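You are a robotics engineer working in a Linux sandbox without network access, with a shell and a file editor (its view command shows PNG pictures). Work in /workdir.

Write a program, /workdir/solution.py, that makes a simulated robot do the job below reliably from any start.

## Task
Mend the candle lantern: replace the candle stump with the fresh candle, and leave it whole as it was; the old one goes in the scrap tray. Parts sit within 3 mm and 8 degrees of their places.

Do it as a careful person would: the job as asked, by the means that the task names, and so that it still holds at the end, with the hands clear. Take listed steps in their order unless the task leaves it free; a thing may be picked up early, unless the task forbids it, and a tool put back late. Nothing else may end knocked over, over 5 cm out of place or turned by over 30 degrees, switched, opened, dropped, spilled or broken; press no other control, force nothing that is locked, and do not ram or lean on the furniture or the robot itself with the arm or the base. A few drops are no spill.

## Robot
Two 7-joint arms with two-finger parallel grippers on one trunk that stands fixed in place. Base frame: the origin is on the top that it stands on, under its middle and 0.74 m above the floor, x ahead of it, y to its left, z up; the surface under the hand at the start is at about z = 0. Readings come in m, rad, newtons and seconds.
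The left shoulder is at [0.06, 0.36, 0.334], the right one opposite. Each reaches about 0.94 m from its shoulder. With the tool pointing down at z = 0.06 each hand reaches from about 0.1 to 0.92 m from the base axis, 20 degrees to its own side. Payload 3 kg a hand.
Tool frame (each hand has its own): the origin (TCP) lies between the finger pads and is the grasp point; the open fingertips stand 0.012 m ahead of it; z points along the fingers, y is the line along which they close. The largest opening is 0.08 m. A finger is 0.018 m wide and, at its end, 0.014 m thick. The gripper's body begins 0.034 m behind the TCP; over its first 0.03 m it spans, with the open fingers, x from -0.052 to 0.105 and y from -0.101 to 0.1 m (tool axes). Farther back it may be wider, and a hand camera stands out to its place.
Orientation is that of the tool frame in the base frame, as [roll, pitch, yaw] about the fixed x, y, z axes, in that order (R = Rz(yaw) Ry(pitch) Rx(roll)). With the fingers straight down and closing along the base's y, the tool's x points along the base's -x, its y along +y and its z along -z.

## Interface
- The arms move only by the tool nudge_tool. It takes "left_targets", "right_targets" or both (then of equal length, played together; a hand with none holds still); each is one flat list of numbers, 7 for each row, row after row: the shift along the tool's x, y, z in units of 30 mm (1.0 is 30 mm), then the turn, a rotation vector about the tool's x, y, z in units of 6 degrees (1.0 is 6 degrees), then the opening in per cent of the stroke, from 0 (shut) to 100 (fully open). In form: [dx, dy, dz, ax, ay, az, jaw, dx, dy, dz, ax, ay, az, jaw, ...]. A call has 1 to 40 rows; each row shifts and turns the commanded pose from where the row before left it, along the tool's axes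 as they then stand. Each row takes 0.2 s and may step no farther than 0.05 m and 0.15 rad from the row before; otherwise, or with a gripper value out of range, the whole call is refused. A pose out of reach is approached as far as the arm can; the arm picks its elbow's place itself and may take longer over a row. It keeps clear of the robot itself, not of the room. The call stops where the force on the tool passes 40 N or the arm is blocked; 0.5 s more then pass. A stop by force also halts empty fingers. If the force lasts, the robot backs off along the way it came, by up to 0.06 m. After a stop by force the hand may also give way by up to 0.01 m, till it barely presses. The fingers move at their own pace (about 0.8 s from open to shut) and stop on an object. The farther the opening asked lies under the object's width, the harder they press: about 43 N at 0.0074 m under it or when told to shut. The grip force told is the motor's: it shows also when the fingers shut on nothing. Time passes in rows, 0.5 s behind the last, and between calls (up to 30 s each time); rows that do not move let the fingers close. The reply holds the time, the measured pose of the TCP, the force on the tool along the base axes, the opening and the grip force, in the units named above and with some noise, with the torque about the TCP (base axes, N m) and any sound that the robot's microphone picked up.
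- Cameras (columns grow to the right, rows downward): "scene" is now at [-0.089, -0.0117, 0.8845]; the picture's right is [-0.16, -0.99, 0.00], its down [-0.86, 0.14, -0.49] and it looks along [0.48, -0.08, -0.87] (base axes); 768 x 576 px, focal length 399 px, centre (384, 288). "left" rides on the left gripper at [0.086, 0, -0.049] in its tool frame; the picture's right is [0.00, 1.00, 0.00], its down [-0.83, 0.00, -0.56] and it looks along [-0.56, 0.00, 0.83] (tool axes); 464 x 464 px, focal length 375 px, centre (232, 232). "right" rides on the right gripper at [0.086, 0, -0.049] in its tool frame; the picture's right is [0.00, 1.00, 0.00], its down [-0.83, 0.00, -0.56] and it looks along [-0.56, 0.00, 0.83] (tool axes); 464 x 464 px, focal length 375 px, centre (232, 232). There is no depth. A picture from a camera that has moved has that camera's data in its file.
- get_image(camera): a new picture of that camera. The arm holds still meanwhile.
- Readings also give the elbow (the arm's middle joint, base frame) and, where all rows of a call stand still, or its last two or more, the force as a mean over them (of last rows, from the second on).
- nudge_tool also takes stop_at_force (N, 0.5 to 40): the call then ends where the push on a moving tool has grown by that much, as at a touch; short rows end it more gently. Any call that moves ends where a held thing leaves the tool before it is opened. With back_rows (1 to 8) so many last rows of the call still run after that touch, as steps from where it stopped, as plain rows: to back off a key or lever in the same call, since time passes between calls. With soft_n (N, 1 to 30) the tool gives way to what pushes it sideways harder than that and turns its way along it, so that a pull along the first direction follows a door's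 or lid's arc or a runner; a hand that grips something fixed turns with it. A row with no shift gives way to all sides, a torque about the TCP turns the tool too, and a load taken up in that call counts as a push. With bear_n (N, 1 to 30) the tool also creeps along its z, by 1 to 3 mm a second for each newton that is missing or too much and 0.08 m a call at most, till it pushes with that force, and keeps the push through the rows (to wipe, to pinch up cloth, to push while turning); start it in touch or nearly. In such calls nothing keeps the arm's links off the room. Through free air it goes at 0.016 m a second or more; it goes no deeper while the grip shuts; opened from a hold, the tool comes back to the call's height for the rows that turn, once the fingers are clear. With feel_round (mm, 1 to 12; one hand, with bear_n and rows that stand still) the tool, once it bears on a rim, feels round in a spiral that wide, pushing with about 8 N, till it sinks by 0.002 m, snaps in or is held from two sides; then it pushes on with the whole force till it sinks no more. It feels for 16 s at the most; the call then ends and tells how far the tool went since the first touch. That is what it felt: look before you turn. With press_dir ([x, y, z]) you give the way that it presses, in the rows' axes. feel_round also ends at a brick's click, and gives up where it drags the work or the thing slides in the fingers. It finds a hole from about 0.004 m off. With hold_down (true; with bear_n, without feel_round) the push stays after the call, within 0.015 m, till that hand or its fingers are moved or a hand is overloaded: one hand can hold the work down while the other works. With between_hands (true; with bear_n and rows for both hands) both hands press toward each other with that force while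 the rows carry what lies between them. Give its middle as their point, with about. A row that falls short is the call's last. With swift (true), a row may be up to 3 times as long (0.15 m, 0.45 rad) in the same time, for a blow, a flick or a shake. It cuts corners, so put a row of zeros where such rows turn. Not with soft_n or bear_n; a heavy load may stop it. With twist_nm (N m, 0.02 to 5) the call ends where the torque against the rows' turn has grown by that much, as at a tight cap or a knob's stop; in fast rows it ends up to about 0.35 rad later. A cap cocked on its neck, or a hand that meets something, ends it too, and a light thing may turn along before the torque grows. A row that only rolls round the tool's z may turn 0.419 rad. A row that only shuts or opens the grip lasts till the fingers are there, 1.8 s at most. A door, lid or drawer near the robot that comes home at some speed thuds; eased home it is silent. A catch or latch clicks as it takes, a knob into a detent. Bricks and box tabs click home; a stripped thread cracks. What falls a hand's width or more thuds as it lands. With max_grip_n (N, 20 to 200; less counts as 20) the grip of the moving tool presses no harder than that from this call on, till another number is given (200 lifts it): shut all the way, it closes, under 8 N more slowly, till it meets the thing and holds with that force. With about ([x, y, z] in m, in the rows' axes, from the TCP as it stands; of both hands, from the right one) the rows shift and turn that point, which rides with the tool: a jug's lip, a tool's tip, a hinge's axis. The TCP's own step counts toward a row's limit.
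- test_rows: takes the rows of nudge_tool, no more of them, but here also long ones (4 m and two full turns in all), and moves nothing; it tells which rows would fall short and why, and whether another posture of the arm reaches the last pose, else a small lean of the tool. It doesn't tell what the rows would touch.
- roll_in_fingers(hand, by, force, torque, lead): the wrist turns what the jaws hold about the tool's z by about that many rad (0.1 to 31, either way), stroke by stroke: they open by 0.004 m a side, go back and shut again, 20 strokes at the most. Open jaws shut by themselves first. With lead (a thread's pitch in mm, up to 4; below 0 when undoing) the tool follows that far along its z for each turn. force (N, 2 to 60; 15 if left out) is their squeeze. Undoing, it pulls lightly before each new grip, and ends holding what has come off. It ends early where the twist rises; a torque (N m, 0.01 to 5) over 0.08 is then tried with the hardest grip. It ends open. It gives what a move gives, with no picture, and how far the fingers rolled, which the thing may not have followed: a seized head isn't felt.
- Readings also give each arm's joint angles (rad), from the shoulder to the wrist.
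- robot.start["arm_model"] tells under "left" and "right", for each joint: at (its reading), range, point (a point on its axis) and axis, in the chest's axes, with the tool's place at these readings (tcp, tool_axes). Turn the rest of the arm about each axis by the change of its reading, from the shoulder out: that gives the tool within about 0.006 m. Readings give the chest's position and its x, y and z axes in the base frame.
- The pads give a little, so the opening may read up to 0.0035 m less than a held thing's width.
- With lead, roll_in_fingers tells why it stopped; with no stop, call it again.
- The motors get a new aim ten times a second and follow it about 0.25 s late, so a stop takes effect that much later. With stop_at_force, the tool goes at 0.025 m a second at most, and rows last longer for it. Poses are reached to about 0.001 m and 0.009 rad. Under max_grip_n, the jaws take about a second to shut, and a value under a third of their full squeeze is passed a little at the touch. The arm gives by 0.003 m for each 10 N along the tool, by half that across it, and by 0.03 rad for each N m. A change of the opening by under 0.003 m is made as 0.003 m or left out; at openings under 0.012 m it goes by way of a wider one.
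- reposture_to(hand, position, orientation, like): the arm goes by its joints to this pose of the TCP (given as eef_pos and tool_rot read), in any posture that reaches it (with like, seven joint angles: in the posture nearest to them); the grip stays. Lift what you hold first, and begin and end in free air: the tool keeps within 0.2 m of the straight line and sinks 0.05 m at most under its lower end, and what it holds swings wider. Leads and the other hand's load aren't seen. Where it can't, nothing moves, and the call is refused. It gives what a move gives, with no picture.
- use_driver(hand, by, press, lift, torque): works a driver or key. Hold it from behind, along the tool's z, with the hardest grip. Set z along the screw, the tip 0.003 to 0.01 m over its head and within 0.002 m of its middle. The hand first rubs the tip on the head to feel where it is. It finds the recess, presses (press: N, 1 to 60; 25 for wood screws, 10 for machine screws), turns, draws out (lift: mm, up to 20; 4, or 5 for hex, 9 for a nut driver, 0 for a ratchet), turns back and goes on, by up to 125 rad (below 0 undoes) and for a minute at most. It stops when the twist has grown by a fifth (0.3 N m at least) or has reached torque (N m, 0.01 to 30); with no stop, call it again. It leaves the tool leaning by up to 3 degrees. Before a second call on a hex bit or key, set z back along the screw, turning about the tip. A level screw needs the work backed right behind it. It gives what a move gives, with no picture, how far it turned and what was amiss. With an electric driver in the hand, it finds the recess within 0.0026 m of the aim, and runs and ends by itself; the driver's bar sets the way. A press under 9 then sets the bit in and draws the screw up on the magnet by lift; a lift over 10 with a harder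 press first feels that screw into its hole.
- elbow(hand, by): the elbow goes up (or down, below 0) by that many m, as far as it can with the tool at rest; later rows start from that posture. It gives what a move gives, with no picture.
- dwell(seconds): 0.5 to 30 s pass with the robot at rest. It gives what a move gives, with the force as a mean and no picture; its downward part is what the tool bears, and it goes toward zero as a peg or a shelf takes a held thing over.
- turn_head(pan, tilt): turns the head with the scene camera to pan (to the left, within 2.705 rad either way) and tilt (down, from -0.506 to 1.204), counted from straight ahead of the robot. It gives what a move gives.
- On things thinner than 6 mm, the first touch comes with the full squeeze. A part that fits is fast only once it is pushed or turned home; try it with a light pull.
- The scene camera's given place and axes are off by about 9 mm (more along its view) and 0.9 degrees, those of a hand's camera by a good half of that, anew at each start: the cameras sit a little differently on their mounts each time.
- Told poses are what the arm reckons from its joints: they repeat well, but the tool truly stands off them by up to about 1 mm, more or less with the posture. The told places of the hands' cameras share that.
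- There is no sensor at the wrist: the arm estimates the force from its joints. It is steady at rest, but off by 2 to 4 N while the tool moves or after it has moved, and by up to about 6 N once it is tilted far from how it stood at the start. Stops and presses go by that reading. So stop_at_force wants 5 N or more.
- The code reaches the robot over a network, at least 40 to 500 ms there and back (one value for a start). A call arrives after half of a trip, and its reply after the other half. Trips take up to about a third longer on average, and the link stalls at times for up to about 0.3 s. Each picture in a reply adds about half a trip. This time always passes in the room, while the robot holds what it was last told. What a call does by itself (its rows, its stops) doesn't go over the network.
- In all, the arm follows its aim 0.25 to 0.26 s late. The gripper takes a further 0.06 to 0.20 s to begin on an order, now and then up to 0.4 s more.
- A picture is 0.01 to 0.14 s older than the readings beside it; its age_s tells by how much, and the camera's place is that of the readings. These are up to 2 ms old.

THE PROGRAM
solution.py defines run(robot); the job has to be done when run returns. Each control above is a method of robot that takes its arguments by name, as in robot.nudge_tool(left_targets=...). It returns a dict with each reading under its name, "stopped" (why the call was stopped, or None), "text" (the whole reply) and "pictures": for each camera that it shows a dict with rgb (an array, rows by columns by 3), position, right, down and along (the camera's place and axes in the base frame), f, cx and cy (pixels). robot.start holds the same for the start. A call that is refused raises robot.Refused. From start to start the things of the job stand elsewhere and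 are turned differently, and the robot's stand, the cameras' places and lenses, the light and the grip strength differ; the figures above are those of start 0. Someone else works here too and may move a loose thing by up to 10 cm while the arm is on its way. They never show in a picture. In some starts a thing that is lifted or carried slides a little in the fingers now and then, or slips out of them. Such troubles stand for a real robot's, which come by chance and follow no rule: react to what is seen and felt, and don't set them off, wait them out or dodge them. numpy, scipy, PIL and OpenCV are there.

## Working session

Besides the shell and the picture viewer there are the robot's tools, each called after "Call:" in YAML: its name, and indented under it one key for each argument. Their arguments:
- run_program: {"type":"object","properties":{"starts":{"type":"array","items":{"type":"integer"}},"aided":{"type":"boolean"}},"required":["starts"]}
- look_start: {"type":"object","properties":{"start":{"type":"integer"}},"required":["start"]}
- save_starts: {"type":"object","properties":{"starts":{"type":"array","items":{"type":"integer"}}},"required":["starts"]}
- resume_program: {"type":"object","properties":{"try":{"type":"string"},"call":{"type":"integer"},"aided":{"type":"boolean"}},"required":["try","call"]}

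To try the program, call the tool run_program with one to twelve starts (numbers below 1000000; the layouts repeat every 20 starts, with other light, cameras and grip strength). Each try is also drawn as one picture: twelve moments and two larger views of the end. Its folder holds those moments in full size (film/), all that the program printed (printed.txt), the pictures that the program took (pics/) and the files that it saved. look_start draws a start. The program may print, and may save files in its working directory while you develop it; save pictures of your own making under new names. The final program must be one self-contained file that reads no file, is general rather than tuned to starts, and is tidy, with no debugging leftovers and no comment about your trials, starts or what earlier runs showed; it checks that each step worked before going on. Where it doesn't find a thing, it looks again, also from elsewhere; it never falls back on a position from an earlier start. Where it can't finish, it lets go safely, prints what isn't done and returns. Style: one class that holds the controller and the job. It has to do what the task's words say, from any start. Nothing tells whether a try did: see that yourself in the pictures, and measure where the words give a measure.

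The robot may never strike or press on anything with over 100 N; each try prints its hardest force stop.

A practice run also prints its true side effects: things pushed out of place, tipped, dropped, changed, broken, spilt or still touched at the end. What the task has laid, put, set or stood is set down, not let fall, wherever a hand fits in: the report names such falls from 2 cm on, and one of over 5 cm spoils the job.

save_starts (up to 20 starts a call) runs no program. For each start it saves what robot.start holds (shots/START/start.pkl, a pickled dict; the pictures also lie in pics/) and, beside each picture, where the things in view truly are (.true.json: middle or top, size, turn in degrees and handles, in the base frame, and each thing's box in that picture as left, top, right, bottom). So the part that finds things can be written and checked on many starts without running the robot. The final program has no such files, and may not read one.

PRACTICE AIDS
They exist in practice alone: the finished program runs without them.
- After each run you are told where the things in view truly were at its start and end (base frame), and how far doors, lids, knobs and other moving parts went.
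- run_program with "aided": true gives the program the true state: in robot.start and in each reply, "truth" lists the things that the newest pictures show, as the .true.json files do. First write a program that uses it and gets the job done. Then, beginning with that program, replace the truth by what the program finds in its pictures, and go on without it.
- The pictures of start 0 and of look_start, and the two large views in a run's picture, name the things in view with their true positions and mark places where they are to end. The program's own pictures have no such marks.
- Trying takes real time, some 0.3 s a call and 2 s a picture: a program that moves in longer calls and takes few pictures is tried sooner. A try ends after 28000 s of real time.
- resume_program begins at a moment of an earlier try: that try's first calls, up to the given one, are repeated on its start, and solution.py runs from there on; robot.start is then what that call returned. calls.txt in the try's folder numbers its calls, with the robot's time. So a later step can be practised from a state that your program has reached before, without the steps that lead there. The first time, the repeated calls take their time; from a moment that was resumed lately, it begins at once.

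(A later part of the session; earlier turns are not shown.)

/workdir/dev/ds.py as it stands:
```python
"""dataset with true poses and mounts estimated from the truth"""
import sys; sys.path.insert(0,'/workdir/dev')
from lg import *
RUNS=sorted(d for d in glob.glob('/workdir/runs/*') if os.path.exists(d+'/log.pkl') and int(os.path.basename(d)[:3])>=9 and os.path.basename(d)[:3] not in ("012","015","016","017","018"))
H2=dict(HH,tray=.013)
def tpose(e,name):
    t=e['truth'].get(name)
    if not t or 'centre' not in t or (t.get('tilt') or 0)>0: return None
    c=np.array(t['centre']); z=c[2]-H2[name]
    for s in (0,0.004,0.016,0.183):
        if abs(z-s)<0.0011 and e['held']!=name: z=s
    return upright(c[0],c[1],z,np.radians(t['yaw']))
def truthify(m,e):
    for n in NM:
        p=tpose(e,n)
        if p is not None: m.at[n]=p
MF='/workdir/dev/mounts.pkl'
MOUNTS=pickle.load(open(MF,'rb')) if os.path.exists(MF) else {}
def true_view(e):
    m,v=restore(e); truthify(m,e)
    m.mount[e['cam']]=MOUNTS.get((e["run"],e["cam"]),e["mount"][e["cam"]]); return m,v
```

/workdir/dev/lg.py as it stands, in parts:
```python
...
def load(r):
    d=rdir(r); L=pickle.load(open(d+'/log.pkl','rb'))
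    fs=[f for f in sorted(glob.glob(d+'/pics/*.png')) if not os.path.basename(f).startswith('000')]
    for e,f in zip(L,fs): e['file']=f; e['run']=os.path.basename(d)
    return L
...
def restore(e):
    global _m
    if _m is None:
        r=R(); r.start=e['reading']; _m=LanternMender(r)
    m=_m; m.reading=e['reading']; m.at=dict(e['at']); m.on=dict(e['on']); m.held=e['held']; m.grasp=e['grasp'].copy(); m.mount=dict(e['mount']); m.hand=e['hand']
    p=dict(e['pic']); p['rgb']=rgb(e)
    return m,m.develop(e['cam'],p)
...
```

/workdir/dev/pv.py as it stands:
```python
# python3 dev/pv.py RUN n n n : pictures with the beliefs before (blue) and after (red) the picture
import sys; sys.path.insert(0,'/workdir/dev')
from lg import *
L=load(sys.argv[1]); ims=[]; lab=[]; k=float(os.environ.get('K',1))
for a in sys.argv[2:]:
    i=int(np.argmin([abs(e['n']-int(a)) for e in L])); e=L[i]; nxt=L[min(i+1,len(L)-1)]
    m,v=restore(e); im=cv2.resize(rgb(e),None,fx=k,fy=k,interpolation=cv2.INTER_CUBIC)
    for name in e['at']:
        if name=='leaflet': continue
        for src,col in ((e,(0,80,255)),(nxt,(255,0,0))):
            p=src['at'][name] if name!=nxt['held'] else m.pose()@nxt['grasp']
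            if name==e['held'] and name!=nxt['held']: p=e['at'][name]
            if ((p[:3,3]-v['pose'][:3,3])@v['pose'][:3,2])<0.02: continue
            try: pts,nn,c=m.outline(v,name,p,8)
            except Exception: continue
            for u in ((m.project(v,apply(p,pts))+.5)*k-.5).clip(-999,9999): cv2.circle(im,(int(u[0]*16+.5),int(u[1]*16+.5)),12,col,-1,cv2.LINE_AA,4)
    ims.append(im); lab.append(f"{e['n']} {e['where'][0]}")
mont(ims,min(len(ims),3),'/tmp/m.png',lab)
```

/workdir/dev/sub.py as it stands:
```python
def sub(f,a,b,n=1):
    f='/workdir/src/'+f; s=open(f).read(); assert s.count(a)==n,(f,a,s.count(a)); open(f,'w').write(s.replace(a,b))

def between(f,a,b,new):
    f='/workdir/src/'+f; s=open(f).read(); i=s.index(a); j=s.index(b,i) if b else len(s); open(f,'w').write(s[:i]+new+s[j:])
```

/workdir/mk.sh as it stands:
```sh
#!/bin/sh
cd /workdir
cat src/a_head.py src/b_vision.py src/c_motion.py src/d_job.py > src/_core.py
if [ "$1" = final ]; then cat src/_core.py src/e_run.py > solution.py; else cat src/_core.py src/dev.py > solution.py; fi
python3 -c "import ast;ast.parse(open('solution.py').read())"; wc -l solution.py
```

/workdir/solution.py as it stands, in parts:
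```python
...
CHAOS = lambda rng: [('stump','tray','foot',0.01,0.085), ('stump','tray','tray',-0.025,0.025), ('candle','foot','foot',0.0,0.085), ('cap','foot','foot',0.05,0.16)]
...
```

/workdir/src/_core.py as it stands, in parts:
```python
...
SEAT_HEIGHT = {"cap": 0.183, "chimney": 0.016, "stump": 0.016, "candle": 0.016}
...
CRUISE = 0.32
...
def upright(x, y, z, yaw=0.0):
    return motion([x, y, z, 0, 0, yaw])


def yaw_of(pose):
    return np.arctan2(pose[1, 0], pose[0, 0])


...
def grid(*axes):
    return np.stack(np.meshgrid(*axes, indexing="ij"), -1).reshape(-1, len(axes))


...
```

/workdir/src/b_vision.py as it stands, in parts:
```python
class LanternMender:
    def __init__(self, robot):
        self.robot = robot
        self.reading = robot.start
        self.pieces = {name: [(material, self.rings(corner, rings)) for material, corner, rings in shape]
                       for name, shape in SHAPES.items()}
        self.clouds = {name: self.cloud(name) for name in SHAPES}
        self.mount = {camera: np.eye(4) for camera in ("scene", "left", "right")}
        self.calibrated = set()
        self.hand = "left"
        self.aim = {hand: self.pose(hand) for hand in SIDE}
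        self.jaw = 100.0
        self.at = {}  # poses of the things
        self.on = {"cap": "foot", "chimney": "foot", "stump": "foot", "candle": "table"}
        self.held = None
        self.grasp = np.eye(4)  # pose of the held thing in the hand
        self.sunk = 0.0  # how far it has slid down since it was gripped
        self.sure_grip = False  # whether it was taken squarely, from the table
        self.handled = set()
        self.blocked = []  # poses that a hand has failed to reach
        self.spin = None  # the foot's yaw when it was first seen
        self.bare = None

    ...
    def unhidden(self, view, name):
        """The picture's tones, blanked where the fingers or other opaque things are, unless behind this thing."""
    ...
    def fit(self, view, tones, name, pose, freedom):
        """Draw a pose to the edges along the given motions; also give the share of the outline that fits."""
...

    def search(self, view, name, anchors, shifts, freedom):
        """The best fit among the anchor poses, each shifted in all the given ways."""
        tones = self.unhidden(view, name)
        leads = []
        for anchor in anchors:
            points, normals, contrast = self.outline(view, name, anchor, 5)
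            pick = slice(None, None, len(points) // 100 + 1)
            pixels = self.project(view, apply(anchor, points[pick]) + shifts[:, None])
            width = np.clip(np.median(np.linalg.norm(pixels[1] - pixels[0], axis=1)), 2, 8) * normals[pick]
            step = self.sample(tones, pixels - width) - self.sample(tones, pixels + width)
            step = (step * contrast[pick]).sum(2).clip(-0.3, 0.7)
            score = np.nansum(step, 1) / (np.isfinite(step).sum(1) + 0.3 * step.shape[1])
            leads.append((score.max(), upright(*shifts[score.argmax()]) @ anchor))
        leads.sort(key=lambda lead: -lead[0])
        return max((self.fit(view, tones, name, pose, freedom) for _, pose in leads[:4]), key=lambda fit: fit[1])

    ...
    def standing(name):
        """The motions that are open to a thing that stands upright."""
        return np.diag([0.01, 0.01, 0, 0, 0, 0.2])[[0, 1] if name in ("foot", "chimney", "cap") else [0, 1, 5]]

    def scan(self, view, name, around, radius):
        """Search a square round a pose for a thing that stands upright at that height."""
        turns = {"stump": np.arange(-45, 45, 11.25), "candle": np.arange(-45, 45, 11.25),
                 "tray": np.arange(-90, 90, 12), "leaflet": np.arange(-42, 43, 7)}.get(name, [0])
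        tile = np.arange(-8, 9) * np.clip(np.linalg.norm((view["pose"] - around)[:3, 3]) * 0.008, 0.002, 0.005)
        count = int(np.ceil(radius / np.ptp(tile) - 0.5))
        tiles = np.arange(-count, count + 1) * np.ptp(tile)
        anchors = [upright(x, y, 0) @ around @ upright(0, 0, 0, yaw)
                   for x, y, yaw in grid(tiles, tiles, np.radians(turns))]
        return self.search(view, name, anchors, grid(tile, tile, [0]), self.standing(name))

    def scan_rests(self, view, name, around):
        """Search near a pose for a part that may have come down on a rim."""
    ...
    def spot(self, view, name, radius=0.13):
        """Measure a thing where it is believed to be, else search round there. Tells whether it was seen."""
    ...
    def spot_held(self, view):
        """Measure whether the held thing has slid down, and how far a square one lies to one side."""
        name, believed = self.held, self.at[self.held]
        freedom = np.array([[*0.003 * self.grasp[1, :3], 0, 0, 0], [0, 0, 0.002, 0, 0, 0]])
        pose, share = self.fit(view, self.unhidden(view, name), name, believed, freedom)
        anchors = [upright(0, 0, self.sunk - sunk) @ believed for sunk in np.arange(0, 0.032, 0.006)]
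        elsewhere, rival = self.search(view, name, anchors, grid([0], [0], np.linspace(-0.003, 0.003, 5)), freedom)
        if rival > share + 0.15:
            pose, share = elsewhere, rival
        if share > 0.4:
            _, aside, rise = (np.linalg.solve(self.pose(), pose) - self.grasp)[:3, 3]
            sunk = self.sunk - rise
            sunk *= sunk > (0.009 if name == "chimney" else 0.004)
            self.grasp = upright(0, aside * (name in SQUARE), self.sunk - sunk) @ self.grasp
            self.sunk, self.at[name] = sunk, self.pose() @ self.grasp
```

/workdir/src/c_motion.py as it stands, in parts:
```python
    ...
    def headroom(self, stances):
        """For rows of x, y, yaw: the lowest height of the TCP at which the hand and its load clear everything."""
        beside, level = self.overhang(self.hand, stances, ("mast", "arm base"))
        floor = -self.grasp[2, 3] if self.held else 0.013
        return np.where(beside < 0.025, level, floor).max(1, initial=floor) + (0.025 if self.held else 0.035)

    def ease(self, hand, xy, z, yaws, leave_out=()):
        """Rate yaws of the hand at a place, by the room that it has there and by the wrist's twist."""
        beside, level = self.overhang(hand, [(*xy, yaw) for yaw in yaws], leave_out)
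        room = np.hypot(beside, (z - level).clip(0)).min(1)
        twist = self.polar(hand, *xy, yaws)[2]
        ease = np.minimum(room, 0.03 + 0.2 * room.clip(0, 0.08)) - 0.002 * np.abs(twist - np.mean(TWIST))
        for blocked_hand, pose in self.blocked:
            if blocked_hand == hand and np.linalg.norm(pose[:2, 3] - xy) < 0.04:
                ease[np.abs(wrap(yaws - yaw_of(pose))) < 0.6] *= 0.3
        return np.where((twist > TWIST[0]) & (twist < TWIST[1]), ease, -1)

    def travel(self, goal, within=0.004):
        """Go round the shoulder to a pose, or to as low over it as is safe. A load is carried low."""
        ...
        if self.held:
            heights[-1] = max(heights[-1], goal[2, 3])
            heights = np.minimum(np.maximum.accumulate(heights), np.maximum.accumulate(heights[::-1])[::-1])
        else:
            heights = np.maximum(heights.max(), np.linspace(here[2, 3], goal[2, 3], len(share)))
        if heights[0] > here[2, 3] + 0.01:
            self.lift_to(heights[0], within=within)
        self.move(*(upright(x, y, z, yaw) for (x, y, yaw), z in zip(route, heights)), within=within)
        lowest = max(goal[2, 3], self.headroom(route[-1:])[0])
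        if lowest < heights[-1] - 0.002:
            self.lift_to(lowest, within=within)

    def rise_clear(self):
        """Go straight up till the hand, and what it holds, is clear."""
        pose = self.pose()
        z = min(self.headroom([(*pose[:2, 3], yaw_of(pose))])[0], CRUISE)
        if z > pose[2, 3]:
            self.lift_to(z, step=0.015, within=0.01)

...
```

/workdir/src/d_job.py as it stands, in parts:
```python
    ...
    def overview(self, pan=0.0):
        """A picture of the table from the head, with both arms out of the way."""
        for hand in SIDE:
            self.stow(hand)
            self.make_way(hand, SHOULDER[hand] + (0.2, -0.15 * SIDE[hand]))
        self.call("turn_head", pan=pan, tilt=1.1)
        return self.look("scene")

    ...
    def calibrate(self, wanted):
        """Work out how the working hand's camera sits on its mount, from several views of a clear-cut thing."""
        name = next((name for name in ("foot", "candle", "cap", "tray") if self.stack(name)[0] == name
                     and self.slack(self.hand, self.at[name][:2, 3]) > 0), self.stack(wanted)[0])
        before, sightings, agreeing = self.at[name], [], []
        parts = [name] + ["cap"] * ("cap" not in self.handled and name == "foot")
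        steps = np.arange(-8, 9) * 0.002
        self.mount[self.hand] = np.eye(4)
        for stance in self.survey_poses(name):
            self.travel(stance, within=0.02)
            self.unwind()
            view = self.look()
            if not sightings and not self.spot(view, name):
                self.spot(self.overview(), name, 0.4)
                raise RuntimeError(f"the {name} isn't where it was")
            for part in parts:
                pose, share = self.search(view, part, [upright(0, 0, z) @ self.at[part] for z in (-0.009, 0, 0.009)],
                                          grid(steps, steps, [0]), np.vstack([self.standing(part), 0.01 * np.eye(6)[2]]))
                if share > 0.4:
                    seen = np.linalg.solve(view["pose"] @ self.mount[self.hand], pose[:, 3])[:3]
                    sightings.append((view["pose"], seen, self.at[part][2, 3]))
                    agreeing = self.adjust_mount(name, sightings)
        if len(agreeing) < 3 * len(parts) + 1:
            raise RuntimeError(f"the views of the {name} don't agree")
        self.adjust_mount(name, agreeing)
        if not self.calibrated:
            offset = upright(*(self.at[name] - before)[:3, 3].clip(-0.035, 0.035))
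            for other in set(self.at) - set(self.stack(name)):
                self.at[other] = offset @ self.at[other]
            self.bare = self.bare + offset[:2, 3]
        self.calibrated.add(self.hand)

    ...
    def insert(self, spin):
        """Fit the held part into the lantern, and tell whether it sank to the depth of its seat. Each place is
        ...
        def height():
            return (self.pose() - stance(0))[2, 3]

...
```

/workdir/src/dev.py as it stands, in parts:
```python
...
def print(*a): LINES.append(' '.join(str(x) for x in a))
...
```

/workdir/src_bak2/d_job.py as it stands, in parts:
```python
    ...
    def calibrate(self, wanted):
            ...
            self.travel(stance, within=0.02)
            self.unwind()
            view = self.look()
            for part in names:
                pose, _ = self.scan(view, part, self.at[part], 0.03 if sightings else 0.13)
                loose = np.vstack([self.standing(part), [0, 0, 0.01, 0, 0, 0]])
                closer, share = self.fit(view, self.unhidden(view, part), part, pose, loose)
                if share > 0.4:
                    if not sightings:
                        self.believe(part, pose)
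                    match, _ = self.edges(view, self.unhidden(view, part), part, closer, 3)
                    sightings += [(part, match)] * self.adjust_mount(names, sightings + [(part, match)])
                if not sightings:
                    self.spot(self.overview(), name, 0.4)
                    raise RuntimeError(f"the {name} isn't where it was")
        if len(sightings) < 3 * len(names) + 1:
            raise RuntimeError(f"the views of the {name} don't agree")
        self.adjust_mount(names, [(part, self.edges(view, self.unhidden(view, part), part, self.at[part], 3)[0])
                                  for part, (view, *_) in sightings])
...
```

```bash
cd /workdir; cat > dev/evc.sh <<'EOF'
#!/bin/sh
for d in /workdir/runs/$1_start*; do echo "## $d"; grep -E "CHAOS|TRUE|Bringing|Stopped|STOP|Error|withdraw|Not done" $d/dev.txt | sed 's/hand \[.*//; s/q \[.*//; s/Bringing the //; s/!!! TRUE //; s/  */ /g' | grep -v "slipped out" | cut -c1-${2:-130} | awk '{k=$0; gsub(/[0-9.]+/,"",k); if (c[k]++<1 || $0 ~ /MOVE|SLIDE|CHAOS/) print}' | head -${3:-20}; done
EOF
chmod +x dev/evc.sh; dev/evc.sh 021 130 22
```

```text
## /workdir/runs/021_start120
 [91] CHAOS drop ('stump', 'tray', 'foot', 0.01, 0.085) 0.057 z 0.049
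 [92] SLIDE stump [-0.2 -1.1 -2.9] -> [ 14.6 8.1 -36.9] yaw 6 tilt 1 30 
 [110] MOVE stump [237. -72. 45.] -> [235. -72. 46.] yaw 0 tilt 30 31 
 [115] SLIDE stump [ 0.4 -1.3 -2.7] -> [-0.1 -1.3 -3.7] yaw -8 tilt 1 2 
 [115] CHAOS drop ('stump', 'tray', 'tray', -0.025, 0.025) -0.022 z 0.051
 [116] SLIDE stump [-0.1 -1.3 -3.7] -> [ 9.6 10.4 -37.9] yaw 3 tilt 2 20 
 [159] CHAOS drop ('candle', 'foot', 'foot', 0.0, 0.085) 0.027 z 0.05
 [160] SLIDE candle [ 0. -0.1 -6.4] -> [ 5.1 -1.9 -33.4] yaw -1 tilt 0 5 
 [267] CHAOS drop ('cap', 'foot', 'foot', 0.05, 0.16) 0.054 z 0.216
 [268] SLIDE cap [ -0.6 -0.1 -22.6] -> [ 141.7 -227.6 -244. ] yaw -18 tilt 0 130 
cap to the foot: there is no room for a hand at the cap.
Stopped: couldn't bring the cap to the foot.
Not done: the cap to the foot.
## /workdir/runs/021_start121
 [92] CHAOS drop ('stump', 'tray', 'foot', 0.01, 0.085) 0.017 z 0.05
 [93] SLIDE stump [-0.4 1.2 -3.7] -> [ -3.2 2.3 -31.7] yaw 0 tilt 0 6 
stump to the tray: lost sight of the stump.
 [155] MOVE stump [349. -33. 50.] -> [351. -29. 50.] yaw -7 tilt 6 7 
 [159] CHAOS drop ('stump', 'tray', 'tray', -0.025, 0.025) -0.02 z 0.05
 [160] SLIDE stump [ 3.1 3.5 -1.7] -> [ 28.4 10.6 -48.9] yaw 3 tilt 7 0 
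 [200] CHAOS drop ('candle', 'foot', 'foot', 0.0, 0.085) 0.028 z 0.05
 [201] SLIDE candle [-0.6 0.4 -6.1] -> [ -1.7 -6.2 -33.2] yaw 0 tilt 0 5 
 [319] CHAOS drop ('cap', 'foot', 'foot', 0.05, 0.16) 0.053 z 0.215
 [320] SLIDE cap [ 0. -0.2 -22.9] -> [ 380.8 -546.1 -894.8] yaw 164 tilt 1 125 
 [321] SLIDE cap [ 380.8 -546.1 -894.8] -> [-340.4 -714.5 -977.7] yaw -27 tilt 125 91 
 [323] MOVE cap [-193. 633. -719.] -> [-213. 594. -719.] yaw 85 tilt 130 130 
 [324] MOVE cap [-213. 594. -719.] -> [-205. 586. -719.] yaw -6 tilt 130 130 
 [325] MOVE cap [-205. 586. -719.] -> [-170. 618. -719.] yaw 95 tilt 130 130 
 [326] MOVE cap [-170. 618. -719.] -> [-173. 624. -719.] yaw -15 tilt 130 130 
 [327] MOVE cap [-173. 624. -719.] -> [-176. 588. -719.] yaw -167 tilt 130 130 
 [328] MOVE cap [-176. 588. -719.] -> [-174. 590. -719.] yaw -1 tilt 130 130 
 [329] MOVE cap [-174. 590. -719.] -> [-167. 607. -719.] yaw -3 tilt 130 130 
cap to the table: the cap isn't where it was.
cap to the table: lost sight of the cap.
cap to the table: there is no room for a hand at the cap.
Stopped: couldn't bring the cap to the table.
## /workdir/runs/021_start122
 [90] CHAOS drop ('stump', 'tray', 'foot', 0.01, 0.085) 0.042 z 0.049
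 [91] SLIDE stump [ 1.3 1.2 -2.7] -> [ 1.2 1.3 -27.7] yaw 0 tilt 0 0 
 [111] CHAOS drop ('stump', 'tray', 'tray', -0.025, 0.025) -0.023 z 0.05
 [112] SLIDE stump [-0.2 1.9 -5. ] -> [ 34.1 10.9 -50.1] yaw 19 tilt 2 1 
 [156] CHAOS drop ('candle', 'foot', 'foot', 0.0, 0.085) 0.046 z 0.05
 [157] SLIDE candle [-0.2 -0.3 -6.2] -> [ -0.5 -0.4 -31.3] yaw 0 tilt 1 0 
 [266] CHAOS drop ('cap', 'foot', 'foot', 0.05, 0.16) 0.098 z 0.216
 [267] SLIDE cap [ 0.4 0.6 -22.8] -> [ 12.3 -1.4 -238.8] yaw 0 tilt 0 0 
## /workdir/runs/021_start123
 [85] t=162.2 STOP stopped in row 1 (right hand): the held thing left the tool; the commanded pose is now the z 0.0691 gap 0.0
stump to the tray: the stump needs the other hand.
 [134] SLIDE stump [-0.2 -0.7 -3. ] -> [ 0.4 -1.3 -34.4] yaw 2 tilt 0 5 
 [152] CHAOS drop ('stump', 'tray', 'foot', 0.01, 0.085) 0.022 z 0.05
 [153] SLIDE stump [-2. -3.5 -0.5] -> [ -0.1 -2.5 -29.5] yaw 0 tilt 4 5 
 [180] CHAOS drop ('stump', 'tray', 'tray', -0.025, 0.025) 0.023 z 0.05
 [181] SLIDE stump [-0.2 0.7 -2.8] -> [-18. 2.3 -52.4] yaw 16 tilt 1 0 
 [235] CHAOS drop ('candle', 'foot', 'foot', 0.0, 0.085) 0.032 z 0.05
 [236] SLIDE candle [-1.2 0.5 -6.2] -> [ -1.3 5.4 -33.4] yaw 0 tilt 0 6 
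 [393] CHAOS drop ('cap', 'foot', 'foot', 0.05, 0.16) 0.148 z 0.041
 [394] SLIDE cap [ -0.8 -0.3 -22.3] -> [-42.8 -52.3 -68.3] yaw 16 tilt 0 130 
 [413] MOVE cap [410. 26. 21.] -> [406. 31. 21.] yaw 12 tilt 130 131 
cap to the foot: the fingers closed to 0.0000 m, not on the cap.
 [434] MOVE cap [406. 33. 21.] -> [402. 39. 21.] yaw 6 tilt 129 130 
 [435] MOVE cap [402. 39. 21.] -> [401. 28. 21.] yaw -3 tilt 130 130 
cap to the foot: the cap has moved by 0.013 m.
cap to the foot: lost sight of the cap.
 [496] MOVE cap [401. 28. 21.] -> [333. -12. 21.] yaw 150 tilt 130 130 
 [497] MOVE cap [333. -12. 21.] -> [312. 0. 21.] yaw 41 tilt 130 130 
Stopped: couldn't bring the cap to the foot.
Not done: the cap to the foot.
## /workdir/runs/021_start124
 [94] CHAOS drop ('stump', 'tray', 'foot', 0.01, 0.085) 0.055 z 0.05
 [95] SLIDE stump [-0.7 0.9 -3.1] -> [ 20.7 -5.4 -38. ] yaw 0 tilt 0 38 
 [105] MOVE stump [ 374. -187. 44.] -> [ 341. -209. 29.] yaw -31 tilt 38 0 
 [106] MOVE stump [ 341. -209. 29.] -> [ 306. -230. 29.] yaw 0 tilt 0 0 
stump to the tray: the stump has moved by 0.087 m.
 [129] CHAOS drop ('stump', 'tray', 'tray', -0.025, 0.025) 0.008 z 0.049
 [130] SLIDE stump [-1.5 0.7 -3.1] -> [-32.1 -1.3 -52.5] yaw 21 tilt 1 0 
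 [180] CHAOS drop ('candle', 'foot', 'foot', 0.0, 0.085) 0.067 z 0.05
 [181] SLIDE candle [-0.8 0.2 -6. ] -> [-69.1 -2.6 -59. ] yaw 2 tilt 0 95 
candle to the foot: the candle isn't where it was.
candle to the foot: lost sight of the candle.
Stopped: couldn't bring the candle to the foot.
While withdrawing: the left hand fell 0.055 m short
Not done: the candle to the foot, the chimney to the foot, the cap to the foot.
## /workdir/runs/021_start125
cap to the table: the views of the foot don't agree.
 [100] CHAOS drop ('stump', 'tray', 'foot', 0.01, 0.085) 0.035 z 0.05
 [101] SLIDE stump [-0.3 2.1 -5.5] -> [ -2.5 -1.7 -30.6] yaw 0 tilt 5 8 
 [120] SLIDE stump [ 0.1 2.3 -5.6] -> [-0.5 1.9 -5.3] yaw 1 tilt 1 5 
 [120] CHAOS drop ('stump', 'tray', 'tray', -0.025, 0.025) 0.022 z 0.05
 [121] SLIDE stump [-0.5 1.9 -5.3] -> [ -5.6 -6.8 -40.3] yaw 15 tilt 5 25 
 [186] CHAOS drop ('candle', 'foot', 'foot', 0.0, 0.085) 0.061 z 0.05
 [187] SLIDE candle [-1.2 -0.1 -5.4] -> [ 67.2 2.5 -59.4] yaw 1 tilt 0 95 
candle to the foot: lost sight of the candle.
Stopped: couldn't bring the candle to the foot.
Not done: the candle to the foot, the chimney to the foot, the cap to the foot.
```

```bash
cd /workdir; head -32 runs/021_start125/dev.txt | cut -c1-170 | tail -30; sed -n '/0.106 m short/,/== chimney/p' runs/020_start118/dev.txt | grep -v "spot\|mount" | cut -c1-220 | head
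```

```text
== cap -> table call 8 t=23.8 real 27
   [12] ['calibrate', 'find'] spot foot True [0.44, 0.43, 0.54, 0.54, 0.08] err [   8.9 -148.3   -0.5] yaw 8.0 tilt 0.0/0 z=0.360
   mount 1 1 left [-0.  -1.6  8.3  3.5 -0.2 -0.1] err [   7.2 -147.1   -0.5] yaw 8.0 tilt 0.0/0
Bringing the cap to the table: the views of the foot don't agree.
   [25] ['calibrate', 'find'] spot foot True [0.09, 0.86, 0.86, 0.09, 0.08] err [-8.6  6.9 -0.5] yaw 8.0 tilt 0.0/0 z=0.360
   mount 1 1 left [-0.   1.  -4.4 -0.  -0.1 -0.1] err [-8.8  7.4 -0.5] yaw 8.0 tilt 0.0/0
   mount 1 2 left [ 0.  -2.  11.1  1.9 20.  10.2] err [ 2.3  3.  -0.5] yaw 8.0 tilt 0.0/0
   mount 2 3 left [-0.8 -0.1 12.8  2.   5.5 24.8] err [ 1.5  0.3 -0.5] yaw 8.0 tilt 0.0/0
   mount 3 4 left [-0.8 -0.7 13.4  0.9  2.8 11.4] err [-1.1  0.2 -0.5] yaw 8.0 tilt 0.0/0
   mount 4 5 left [-1.5  0.  14.   0.6  2.4 10.9] err [-1.9 -0.8 -0.5] yaw 8.0 tilt 0.0/0
   mount 5 6 left [-0.1 -0.7 13.8  0.1 -0.6  8.2] err [-1.4 -0.2 -0.5] yaw 8.0 tilt 0.0/0
   mount 6 7 left [ 0.  -0.8 13.7 -0.3 -1.5  5.9] err [-1.2 -0.  -0.5] yaw 8.0 tilt 0.0/0
   mount 7 8 left [ 0.1 -0.8 13.8 -0.4 -1.8  5.8] err [-1.3 -0.1 -0.5] yaw 8.0 tilt 0.0/0
   mount 8 9 left [ 0.4 -1.  13.9 -0.6 -3.   5. ] err [-1.2  0.  -0.5] yaw 8.0 tilt 0.0/0
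   mount 9 10 left [ 0.3 -1.1 14.  -0.7 -2.9  5. ] err [-1.1  0.1 -0.5] yaw 8.0 tilt 0.0/0
   mount 10 11 left [ 0.3 -1.3 13.9 -0.  -3.6  4.4] err [-1.1  0.5 -0.5] yaw 8.0 tilt 0.0/0
   mount 11 12 left [ 0.4 -1.3 14.  -0.1 -3.8  4.2] err [-1.1  0.5 -0.5] yaw 8.0 tilt 0.0/0
   mount 11 11 left [ 0.5 -1.5 14.  -0.9 -3.3 -1.8] err [-0.9  0.5 -0.5] yaw 8.0 tilt 0.0/0
   [37] ['look_round', 'find'] spot foot True [0.73] err [-0.4  0.4 -0.5] yaw 8.0 tilt 0.0/0 z=0.333
   [37] ['look_round', 'find'] spot cap True [0.91] err [-0.6 -0.   0. ] yaw 8.0 tilt 0.0/0 z=0.333
   [40] ['pick', 'pick'] spot cap True [0.89] err [-0.8  0.2  0. ] yaw 8.0 tilt 0.0/0 z=0.285
   [43] ['pick', 'pick'] spot cap True [0.9] err [-0.7  0.1  0. ] yaw 8.0 tilt 0.0/0 z=0.232
   [50] held cap [0.92, 0.92, 0.92, 0.92, 0.17] d=[0. 0. 0.] err [-0.1  0.4 -0.1] yaw 8.0 tilt 0.0/0 gap 0.0152
   [50] picked  cap left gap 0.0152 [ -0.1   0.  -48. ] q [ 0.5 -0.4  0.4  2.6  0.2  0.9 -0.8]
   [52] held cap [0.93, 0.93, 0.93, 0.24, 0.16] d=[0. 0. 0.] err [-0.6 -0.2 -0.4] yaw 7.9 tilt 0.9/1 gap 0.0152
   [54] touch -0.1 cap err [  0.6  -1.1 -24.1] yaw 7.9 tilt 0.1/1 at [551.7 334.7  48. ] xy off [ 0.6 -2.1]
   [59] ['look_round', 'find'] spot cap True [0.82] err [-1.6  0.3  0. ] yaw 7.9 tilt 0.0/0 z=0.320
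== chimney -> table call 59 t=118.0 real 78
   [61] ['look_round', 'find'] spot foot True [0.76] err [-0.7  0.1 -0.5] yaw 8.0 tilt 0.0/0 z=0.319
   [64] ['pick', 'pick'] spot foot True [0.75] err [-1.   0.7 -0.5] yaw 8.0 tilt 0.0/0 z=0.241
Bringing the cap to the table: the right hand fell 0.106 m short.
   [36] NOTE right hand out of reach, approached as far as the arm can row 11 (row 11: the arm would meet the other arm; short by 0.004 m and 0.105 rad)
Bringing the cap to the table: the right hand fell 0.033 m short.
   [62] held cap [0.93, 0.93, 0.93, 0.92, 0.14] d=[0. 0. 0.] err [-0.6 -0.2 -0.3] yaw 19.0 tilt 0.1/0 gap 0.0149
   [62] picked  cap right gap 0.0149 [ -0.1   0.  -48.8] q [ 0.9  0.4  0.5  1.7 -0.2  1.  -1.2]
   [66] held cap [0.94, 0.94, 0.94, 0.94, 0.1] d=[0. 0. 0.] err [-0.1  0.5  0.2] yaw 18.9 tilt 0.4/1 gap 0.0149
   [68] touch -0.1 cap err [  0.5   0.9 -25.1] yaw 18.9 tilt 0.1/1 at [160.1  99.6  48.8] xy off [0.4 0.2]
== chimney -> table call 73 t=149.2 real 90
```

```bash
cd /workdir; head -2 runs/021_start125/dev.txt | cut -c1-500; timeout 100 python3 dev/pv.py runs/021_start125 8 12 25
```

```text
   chaos [('stump', 'tray', 'foot', 0.01, 0.085), ('stump', 'tray', 'tray', -0.025, 0.025), ('candle', 'foot', 'foot', 0.0, 0.085), ('cap', 'foot', 'foot', 0.05, 0.16)]
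   survey {'foot': (array([278.5,  39.5]), 'err [-9.5  2.5 -0.5] yaw 8.0 tilt 0.0/0'), 'candle': (array([254.2, 264.4]), 'err [-13.8   1.4   0. ] yaw 1.1 tilt 0.0/0'), 'tray': (array([ 256.1, -257.6]), 'err [-3.9  2.4  0. ] yaw 1.2 tilt 0.0/None'), 'leaflet': (array([565.1, -38.4]), '')} 554
```

View /tmp/m.png

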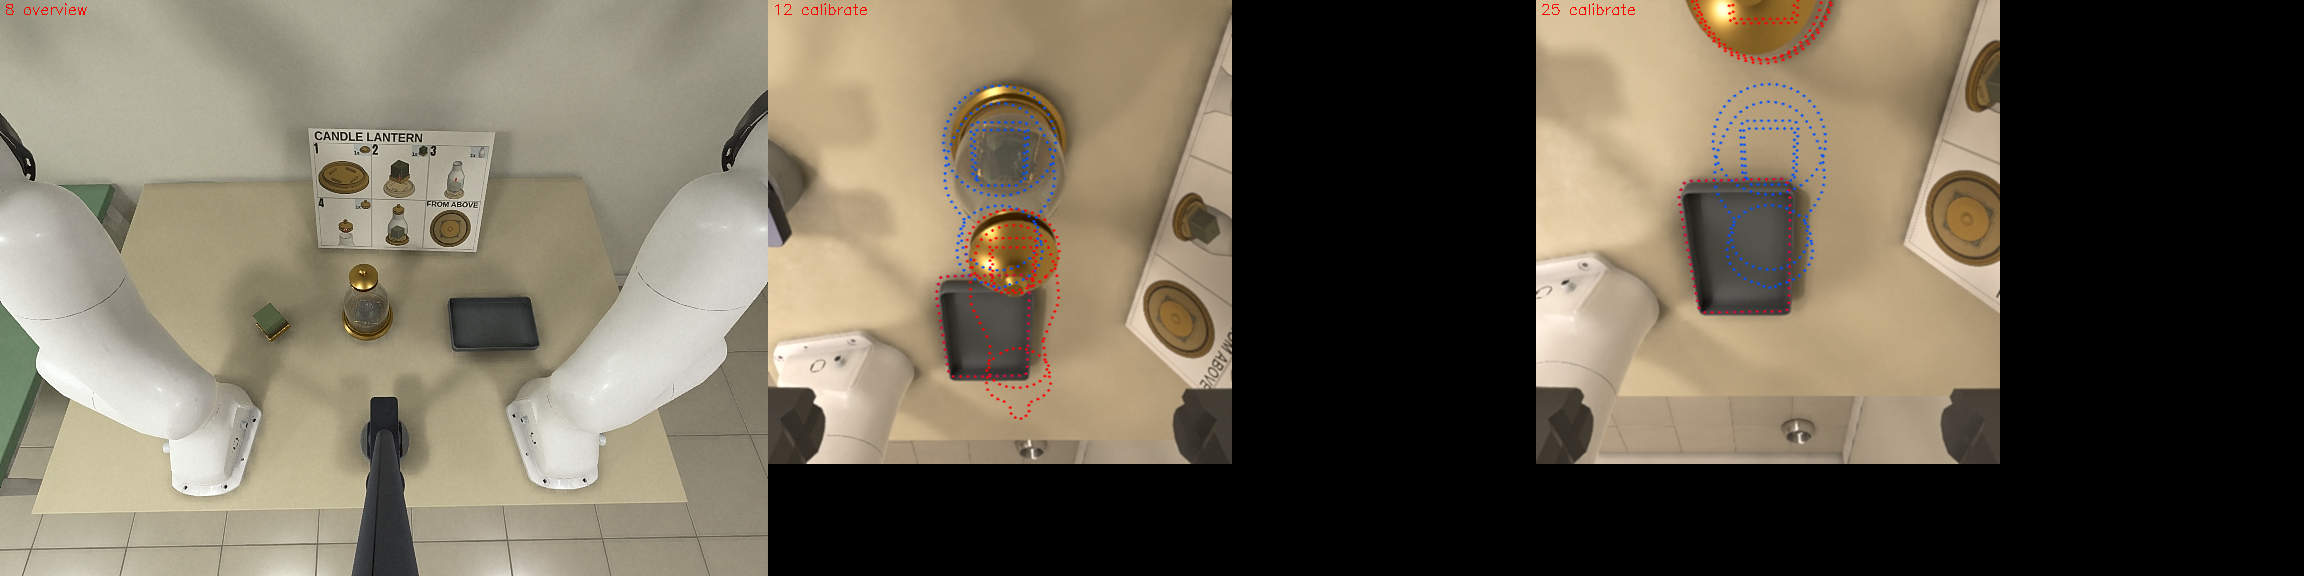

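```bash
cd /workdir; cat > /tmp/e.py <<'EOF'
import sys; sys.path.insert(0,'/workdir/dev')
from sub import *
sub('b_vision.py','''        self.clouds = {''','''        self.pieces["lantern"] = self.pieces["foot"] + [(material, rings + (0, 0, SEAT_HEIGHT["cap"]))
                                                        for material, rings in self.pieces["cap"]]
        self.clouds = {''')
sub('b_vision.py','''    def search(self, view, name, anchors, shifts, freedom):
        """The best fit among the anchor poses, each shifted in all the given ways."""
        tones = self.unhidden(view, name)
''','''    def search(self, view, tones, name, anchors, shifts, freedom):
        """The best fit among the anchor poses, each shifted in all the given ways."""
''')
sub('b_vision.py','''    def scan(self, view, name, around, radius):
        """Search a square round a pose for a thing that stands upright at that height."""''','''    def scan(self, view, name, around, radius):
        """Search a square round a pose for a thing that stands at that height. The foot is sought with its cap on."""''')
sub('b_vision.py','''        return self.search(view, name, anchors, grid(tile, tile, [0]), self.standing(name))

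    def scan_rests''','''        shape = "lantern" if name == self.on["cap"] == "foot" else name
        return self.search(view, self.unhidden(view, name), shape, anchors, grid(tile, tile, [0]), self.standing(name))

    def scan_rests''')
sub('b_vision.py','''        return self.search(view, name, anchors, grid(tile, tile, [0]), self.standing(name))
''','''        return self.search(view, self.unhidden(view, name), name, anchors, grid(tile, tile, [0]), self.standing(name))
''')
sub('b_vision.py','''        pose, share = self.fit(view, self.unhidden(view, name), name, believed, freedom)
        anchors = [upright(0, 0, self.sunk - sunk) @ believed for sunk in np.arange(0, 0.032, 0.006)]
        elsewhere, rival = self.search(view, name, anchors, grid([0], [0], np.linspace(-0.003, 0.003, 5)), freedom)
''','''        tones, shifts = self.unhidden(view, name), grid([0], [0], np.linspace(-0.003, 0.003, 5))
        pose, share = self.fit(view, tones, name, believed, freedom)
        anchors = [upright(0, 0, self.sunk - sunk) @ believed for sunk in np.arange(0, 0.032, 0.006)]
        elsewhere, rival = self.search(view, tones, name, anchors, shifts, freedom)
''')
sub('d_job.py','''                pose, share = self.search(view, part, [upright(0, 0, z) @ self.at[part] for z in (-0.009, 0, 0.009)],
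                                          grid(steps, steps, [0]), np.vstack([self.standing(part), 0.01 * np.eye(6)[2]]))
''','''                anchors = [upright(0, 0, z) @ self.at[part] for z in (-0.009, 0, 0.009)]
                freedom = np.vstack([self.standing(part), [0, 0, 0.01, 0, 0, 0]])
                pose, share = self.search(view, self.unhidden(view, part), part, anchors, shifts, freedom)
''')
sub('d_job.py','        steps = np.arange(-8, 9) * 0.002\n','        shifts = grid(*[np.arange(-8, 9) * 0.002] * 2, [0])\n')
sub('d_job.py','self.travel(stance, within=0.02)','self.travel(stance, within=0.15)')
sub('c_motion.py','''        lowest = max(goal[2, 3], self.headroom(route[-1:])[0])
''','''        lowest = max(goal[2, 3], self.clear_height())
''')
sub('c_motion.py','''        pose = self.pose()
        z = min(self.headroom([(*pose[:2, 3], yaw_of(pose))])[0], CRUISE)
        if z > pose[2, 3]:
''','''        z = min(self.clear_height(), CRUISE)
        if z > self.pose()[2, 3]:
''')
sub('c_motion.py','''    def ease(self''','''    def clear_height(self):
        pose = self.pose()
        return self.headroom([(*pose[:2, 3], yaw_of(pose))])[0]

    def ease(self''')
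EOF
python3 /tmp/e.py; ./mk.sh; cat > dev/surv.py <<'EOF'
import sys; sys.path.insert(0,'/workdir/dev')
from ds import *
from multiprocessing import Pool
def one(d):
    L=load(d); e=L[0]
    if e['cam']!='scene': return d
    m,v=restore(e); p,s=m.scan(v,'foot',upright(.35,0,0),.5); o=f"{d[-12:]} scene {s:.2f} {(p-tpose(e,'foot'))[:2,3]*1000}"
    e=[e for e in L if e['cam']!='scene'][0]; m,v=restore(e); t=tpose(e,'foot')
    if t is None: return o
    for sh in ((0,0),(.07,.06),(-.05,-.08)):
        p,s=m.scan(v,'foot',upright(*sh,0)@m.at['foot'],.13); o+=f" | {s:.2f} {(p-t)[:2,3]*1000}"
    return o
np.set_printoptions(formatter={'float':lambda x:f'{x:3.0f}'})
with Pool(2) as P:
    for r in P.imap(one,[r for r in RUNS if os.path.basename(r)[:3] in ('014','019','020','021')]): print(r)
EOF
timeout 550 python3 dev/surv.py
```

```text
1094 solution.py
014_start100 scene 0.66 [ -2  25] | 0.53 [ -1 -11] | 0.53 [ -1 -11] | 0.53 [ -1 -11]
014_start101 scene 0.77 [  6  -5] | 0.73 [ -2   6] | 0.73 [ -2   6] | 0.73 [ -2   6]
014_start102 scene 0.77 [ 19   7] | 0.57 [ -0   4] | 0.58 [ -0   4] | 0.57 [ -0   4]
014_start103 scene 0.72 [ 11   1] | 0.91 [ -7   1] | 0.91 [ -7   1] | 0.91 [ -7   1]
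014_start104 scene 0.75 [-10  -4] | 0.65 [  1   3] | 0.64 [  1   3] | 0.65 [  1   3]
014_start105 scene 0.81 [ -4  -3] | 0.66 [  3  -5] | 0.66 [  3  -5] | 0.66 [  3  -5]
019_start106 scene 0.76 [ 28   2] | 0.75 [ -6  -3] | 0.75 [ -6  -3] | 0.75 [ -6  -3]
019_start107 scene 0.83 [ 30  -8] | 0.71 [ -5  -6] | 0.71 [ -5  -6] | 0.71 [ -5  -6]
019_start108 scene 0.82 [  6   4] | 0.87 [ -2  -4] | 0.87 [ -2  -4] | 0.87 [ -2  -4]
019_start109 scene 0.84 [ 18   3] | 0.73 [  5  -3] | 0.73 [  5  -3] | 0.73 [  5  -3]
019_start110 scene 0.77 [-21  23] | 0.46 [ -1  -6] | 0.46 [ -1  -6] | 0.46 [ -1  -6]
019_start111 scene 0.74 [-10  -2] | 0.73 [  5   5] | 0.73 [  5   5] | 0.73 [  5   5]
019_start112 scene 0.79 [  2 -12] | 0.73 [  1   2] | 0.73 [  1   2] | 0.73 [  1   2]
019_start113 scene 0.68 [  2   7] | 0.65 [  8  -2] | 0.65 [  8  -2] | 0.65 [  8  -2]
020_start114 scene 0.70 [  7   7] | 0.78 [  1  -6] | 0.78 [  1  -6] | 0.78 [  1  -6]
020_start115 scene 0.76 [ 12   4] | 0.69 [ -0  -3] | 0.69 [ -0  -3] | 0.69 [ -0  -3]
020_start116 scene 0.74 [  1  -2] | 0.41 [ -2  -6] | 0.51 [ -3  -7] | 0.41 [ -1  -6]
020_start117 scene 0.82 [ 14 -14] | 0.65 [  2  -2] | 0.65 [  2  -2] | 0.65 [  2  -2]
020_start118 scene 0.69 [ -4  -1] | 0.63 [  2  -4] | 0.64 [  2  -4] | 0.68 [  2  -5]
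020_start119 scene 0.85 [  2 -11] | 0.74 [  9  -4] | 0.74 [  9  -4] | 0.74 [  9  -4]
021_start120 scene 0.72 [-11   1] | 0.54 [  1   4] | 0.54 [  1   4] | 0.53 [  1   4]
021_start121 scene 0.74 [  4   6] | 0.45 [  0 -11] | 0.45 [  0 -11] | 0.38 [ -0  -9]
021_start122 scene 0.79 [ -2   8] | 0.71 [  1   0] | 0.71 [  1   0] | 0.71 [  1   0]
021_start123 scene 0.73 [  5  -2] | 0.78 [ -5   7] | 0.78 [ -5   7] | 0.78 [ -5   7]
021_start124 scene 0.67 [-10 -15] | 0.74 [ -1  -5] | 0.74 [ -1  -5] | 0.74 [ -1  -5]
021_start125 scene 0.83 [-10   3] | 0.33 [ -0   0] | 0.33 [ -0   0] | 0.33 [ -0   4]
```

```bash
cd /workdir; cat > /tmp/e.py <<'EOF'
import sys; sys.path.insert(0,'/workdir/dev')
from sub import *
sub('d_job.py','''            if not sightings and not self.spot(view, name):
                self.spot(self.overview(), name, 0.4)
                raise RuntimeError(f"the {name} isn't where it was")
''','''            if not sightings:
                self.spot(view, name)
''')
sub('d_job.py','''            raise RuntimeError(f"the views of the {name} don't agree")''','''            self.spot(self.overview(), name, 0.4)
            raise RuntimeError(f"the views of the {name} don't agree")''')
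EOF
python3 /tmp/e.py; ./mk.sh
cat > dev/evn.sh <<'EOF'
#!/bin/sh
# notable events of regular runs
for d in /workdir/runs/$1_start*; do echo "## ${d##*start} caught: $(grep CAUGHT $d/dev.txt | awk '{printf "%s ", substr($3,1,3)}') $(grep END $d/dev.txt | cut -d' ' -f2,3,6,7)"; grep -E "TRUE|Bringing|Stopped|STOP|Error|withdraw|Not done|NOTE|doesn't|False" $d/dev.txt | sed 's/hand \[.*//; s/q \[.*//; s/Bringing the //; s/!!! TRUE //; s/hand out of reach, approached as far as the arm can//; s/the commanded pose.* z / z /; s/  */ /g' | grep -v "slipped out" | awk '{k=$0; gsub(/[0-9.]+/,"",k); if (c[k]++<1) print}' | cut -c1-${2:-140} | head -${3:-10}; done
EOF
chmod +x dev/evn.sh
```

```text
1094 solution.py
```

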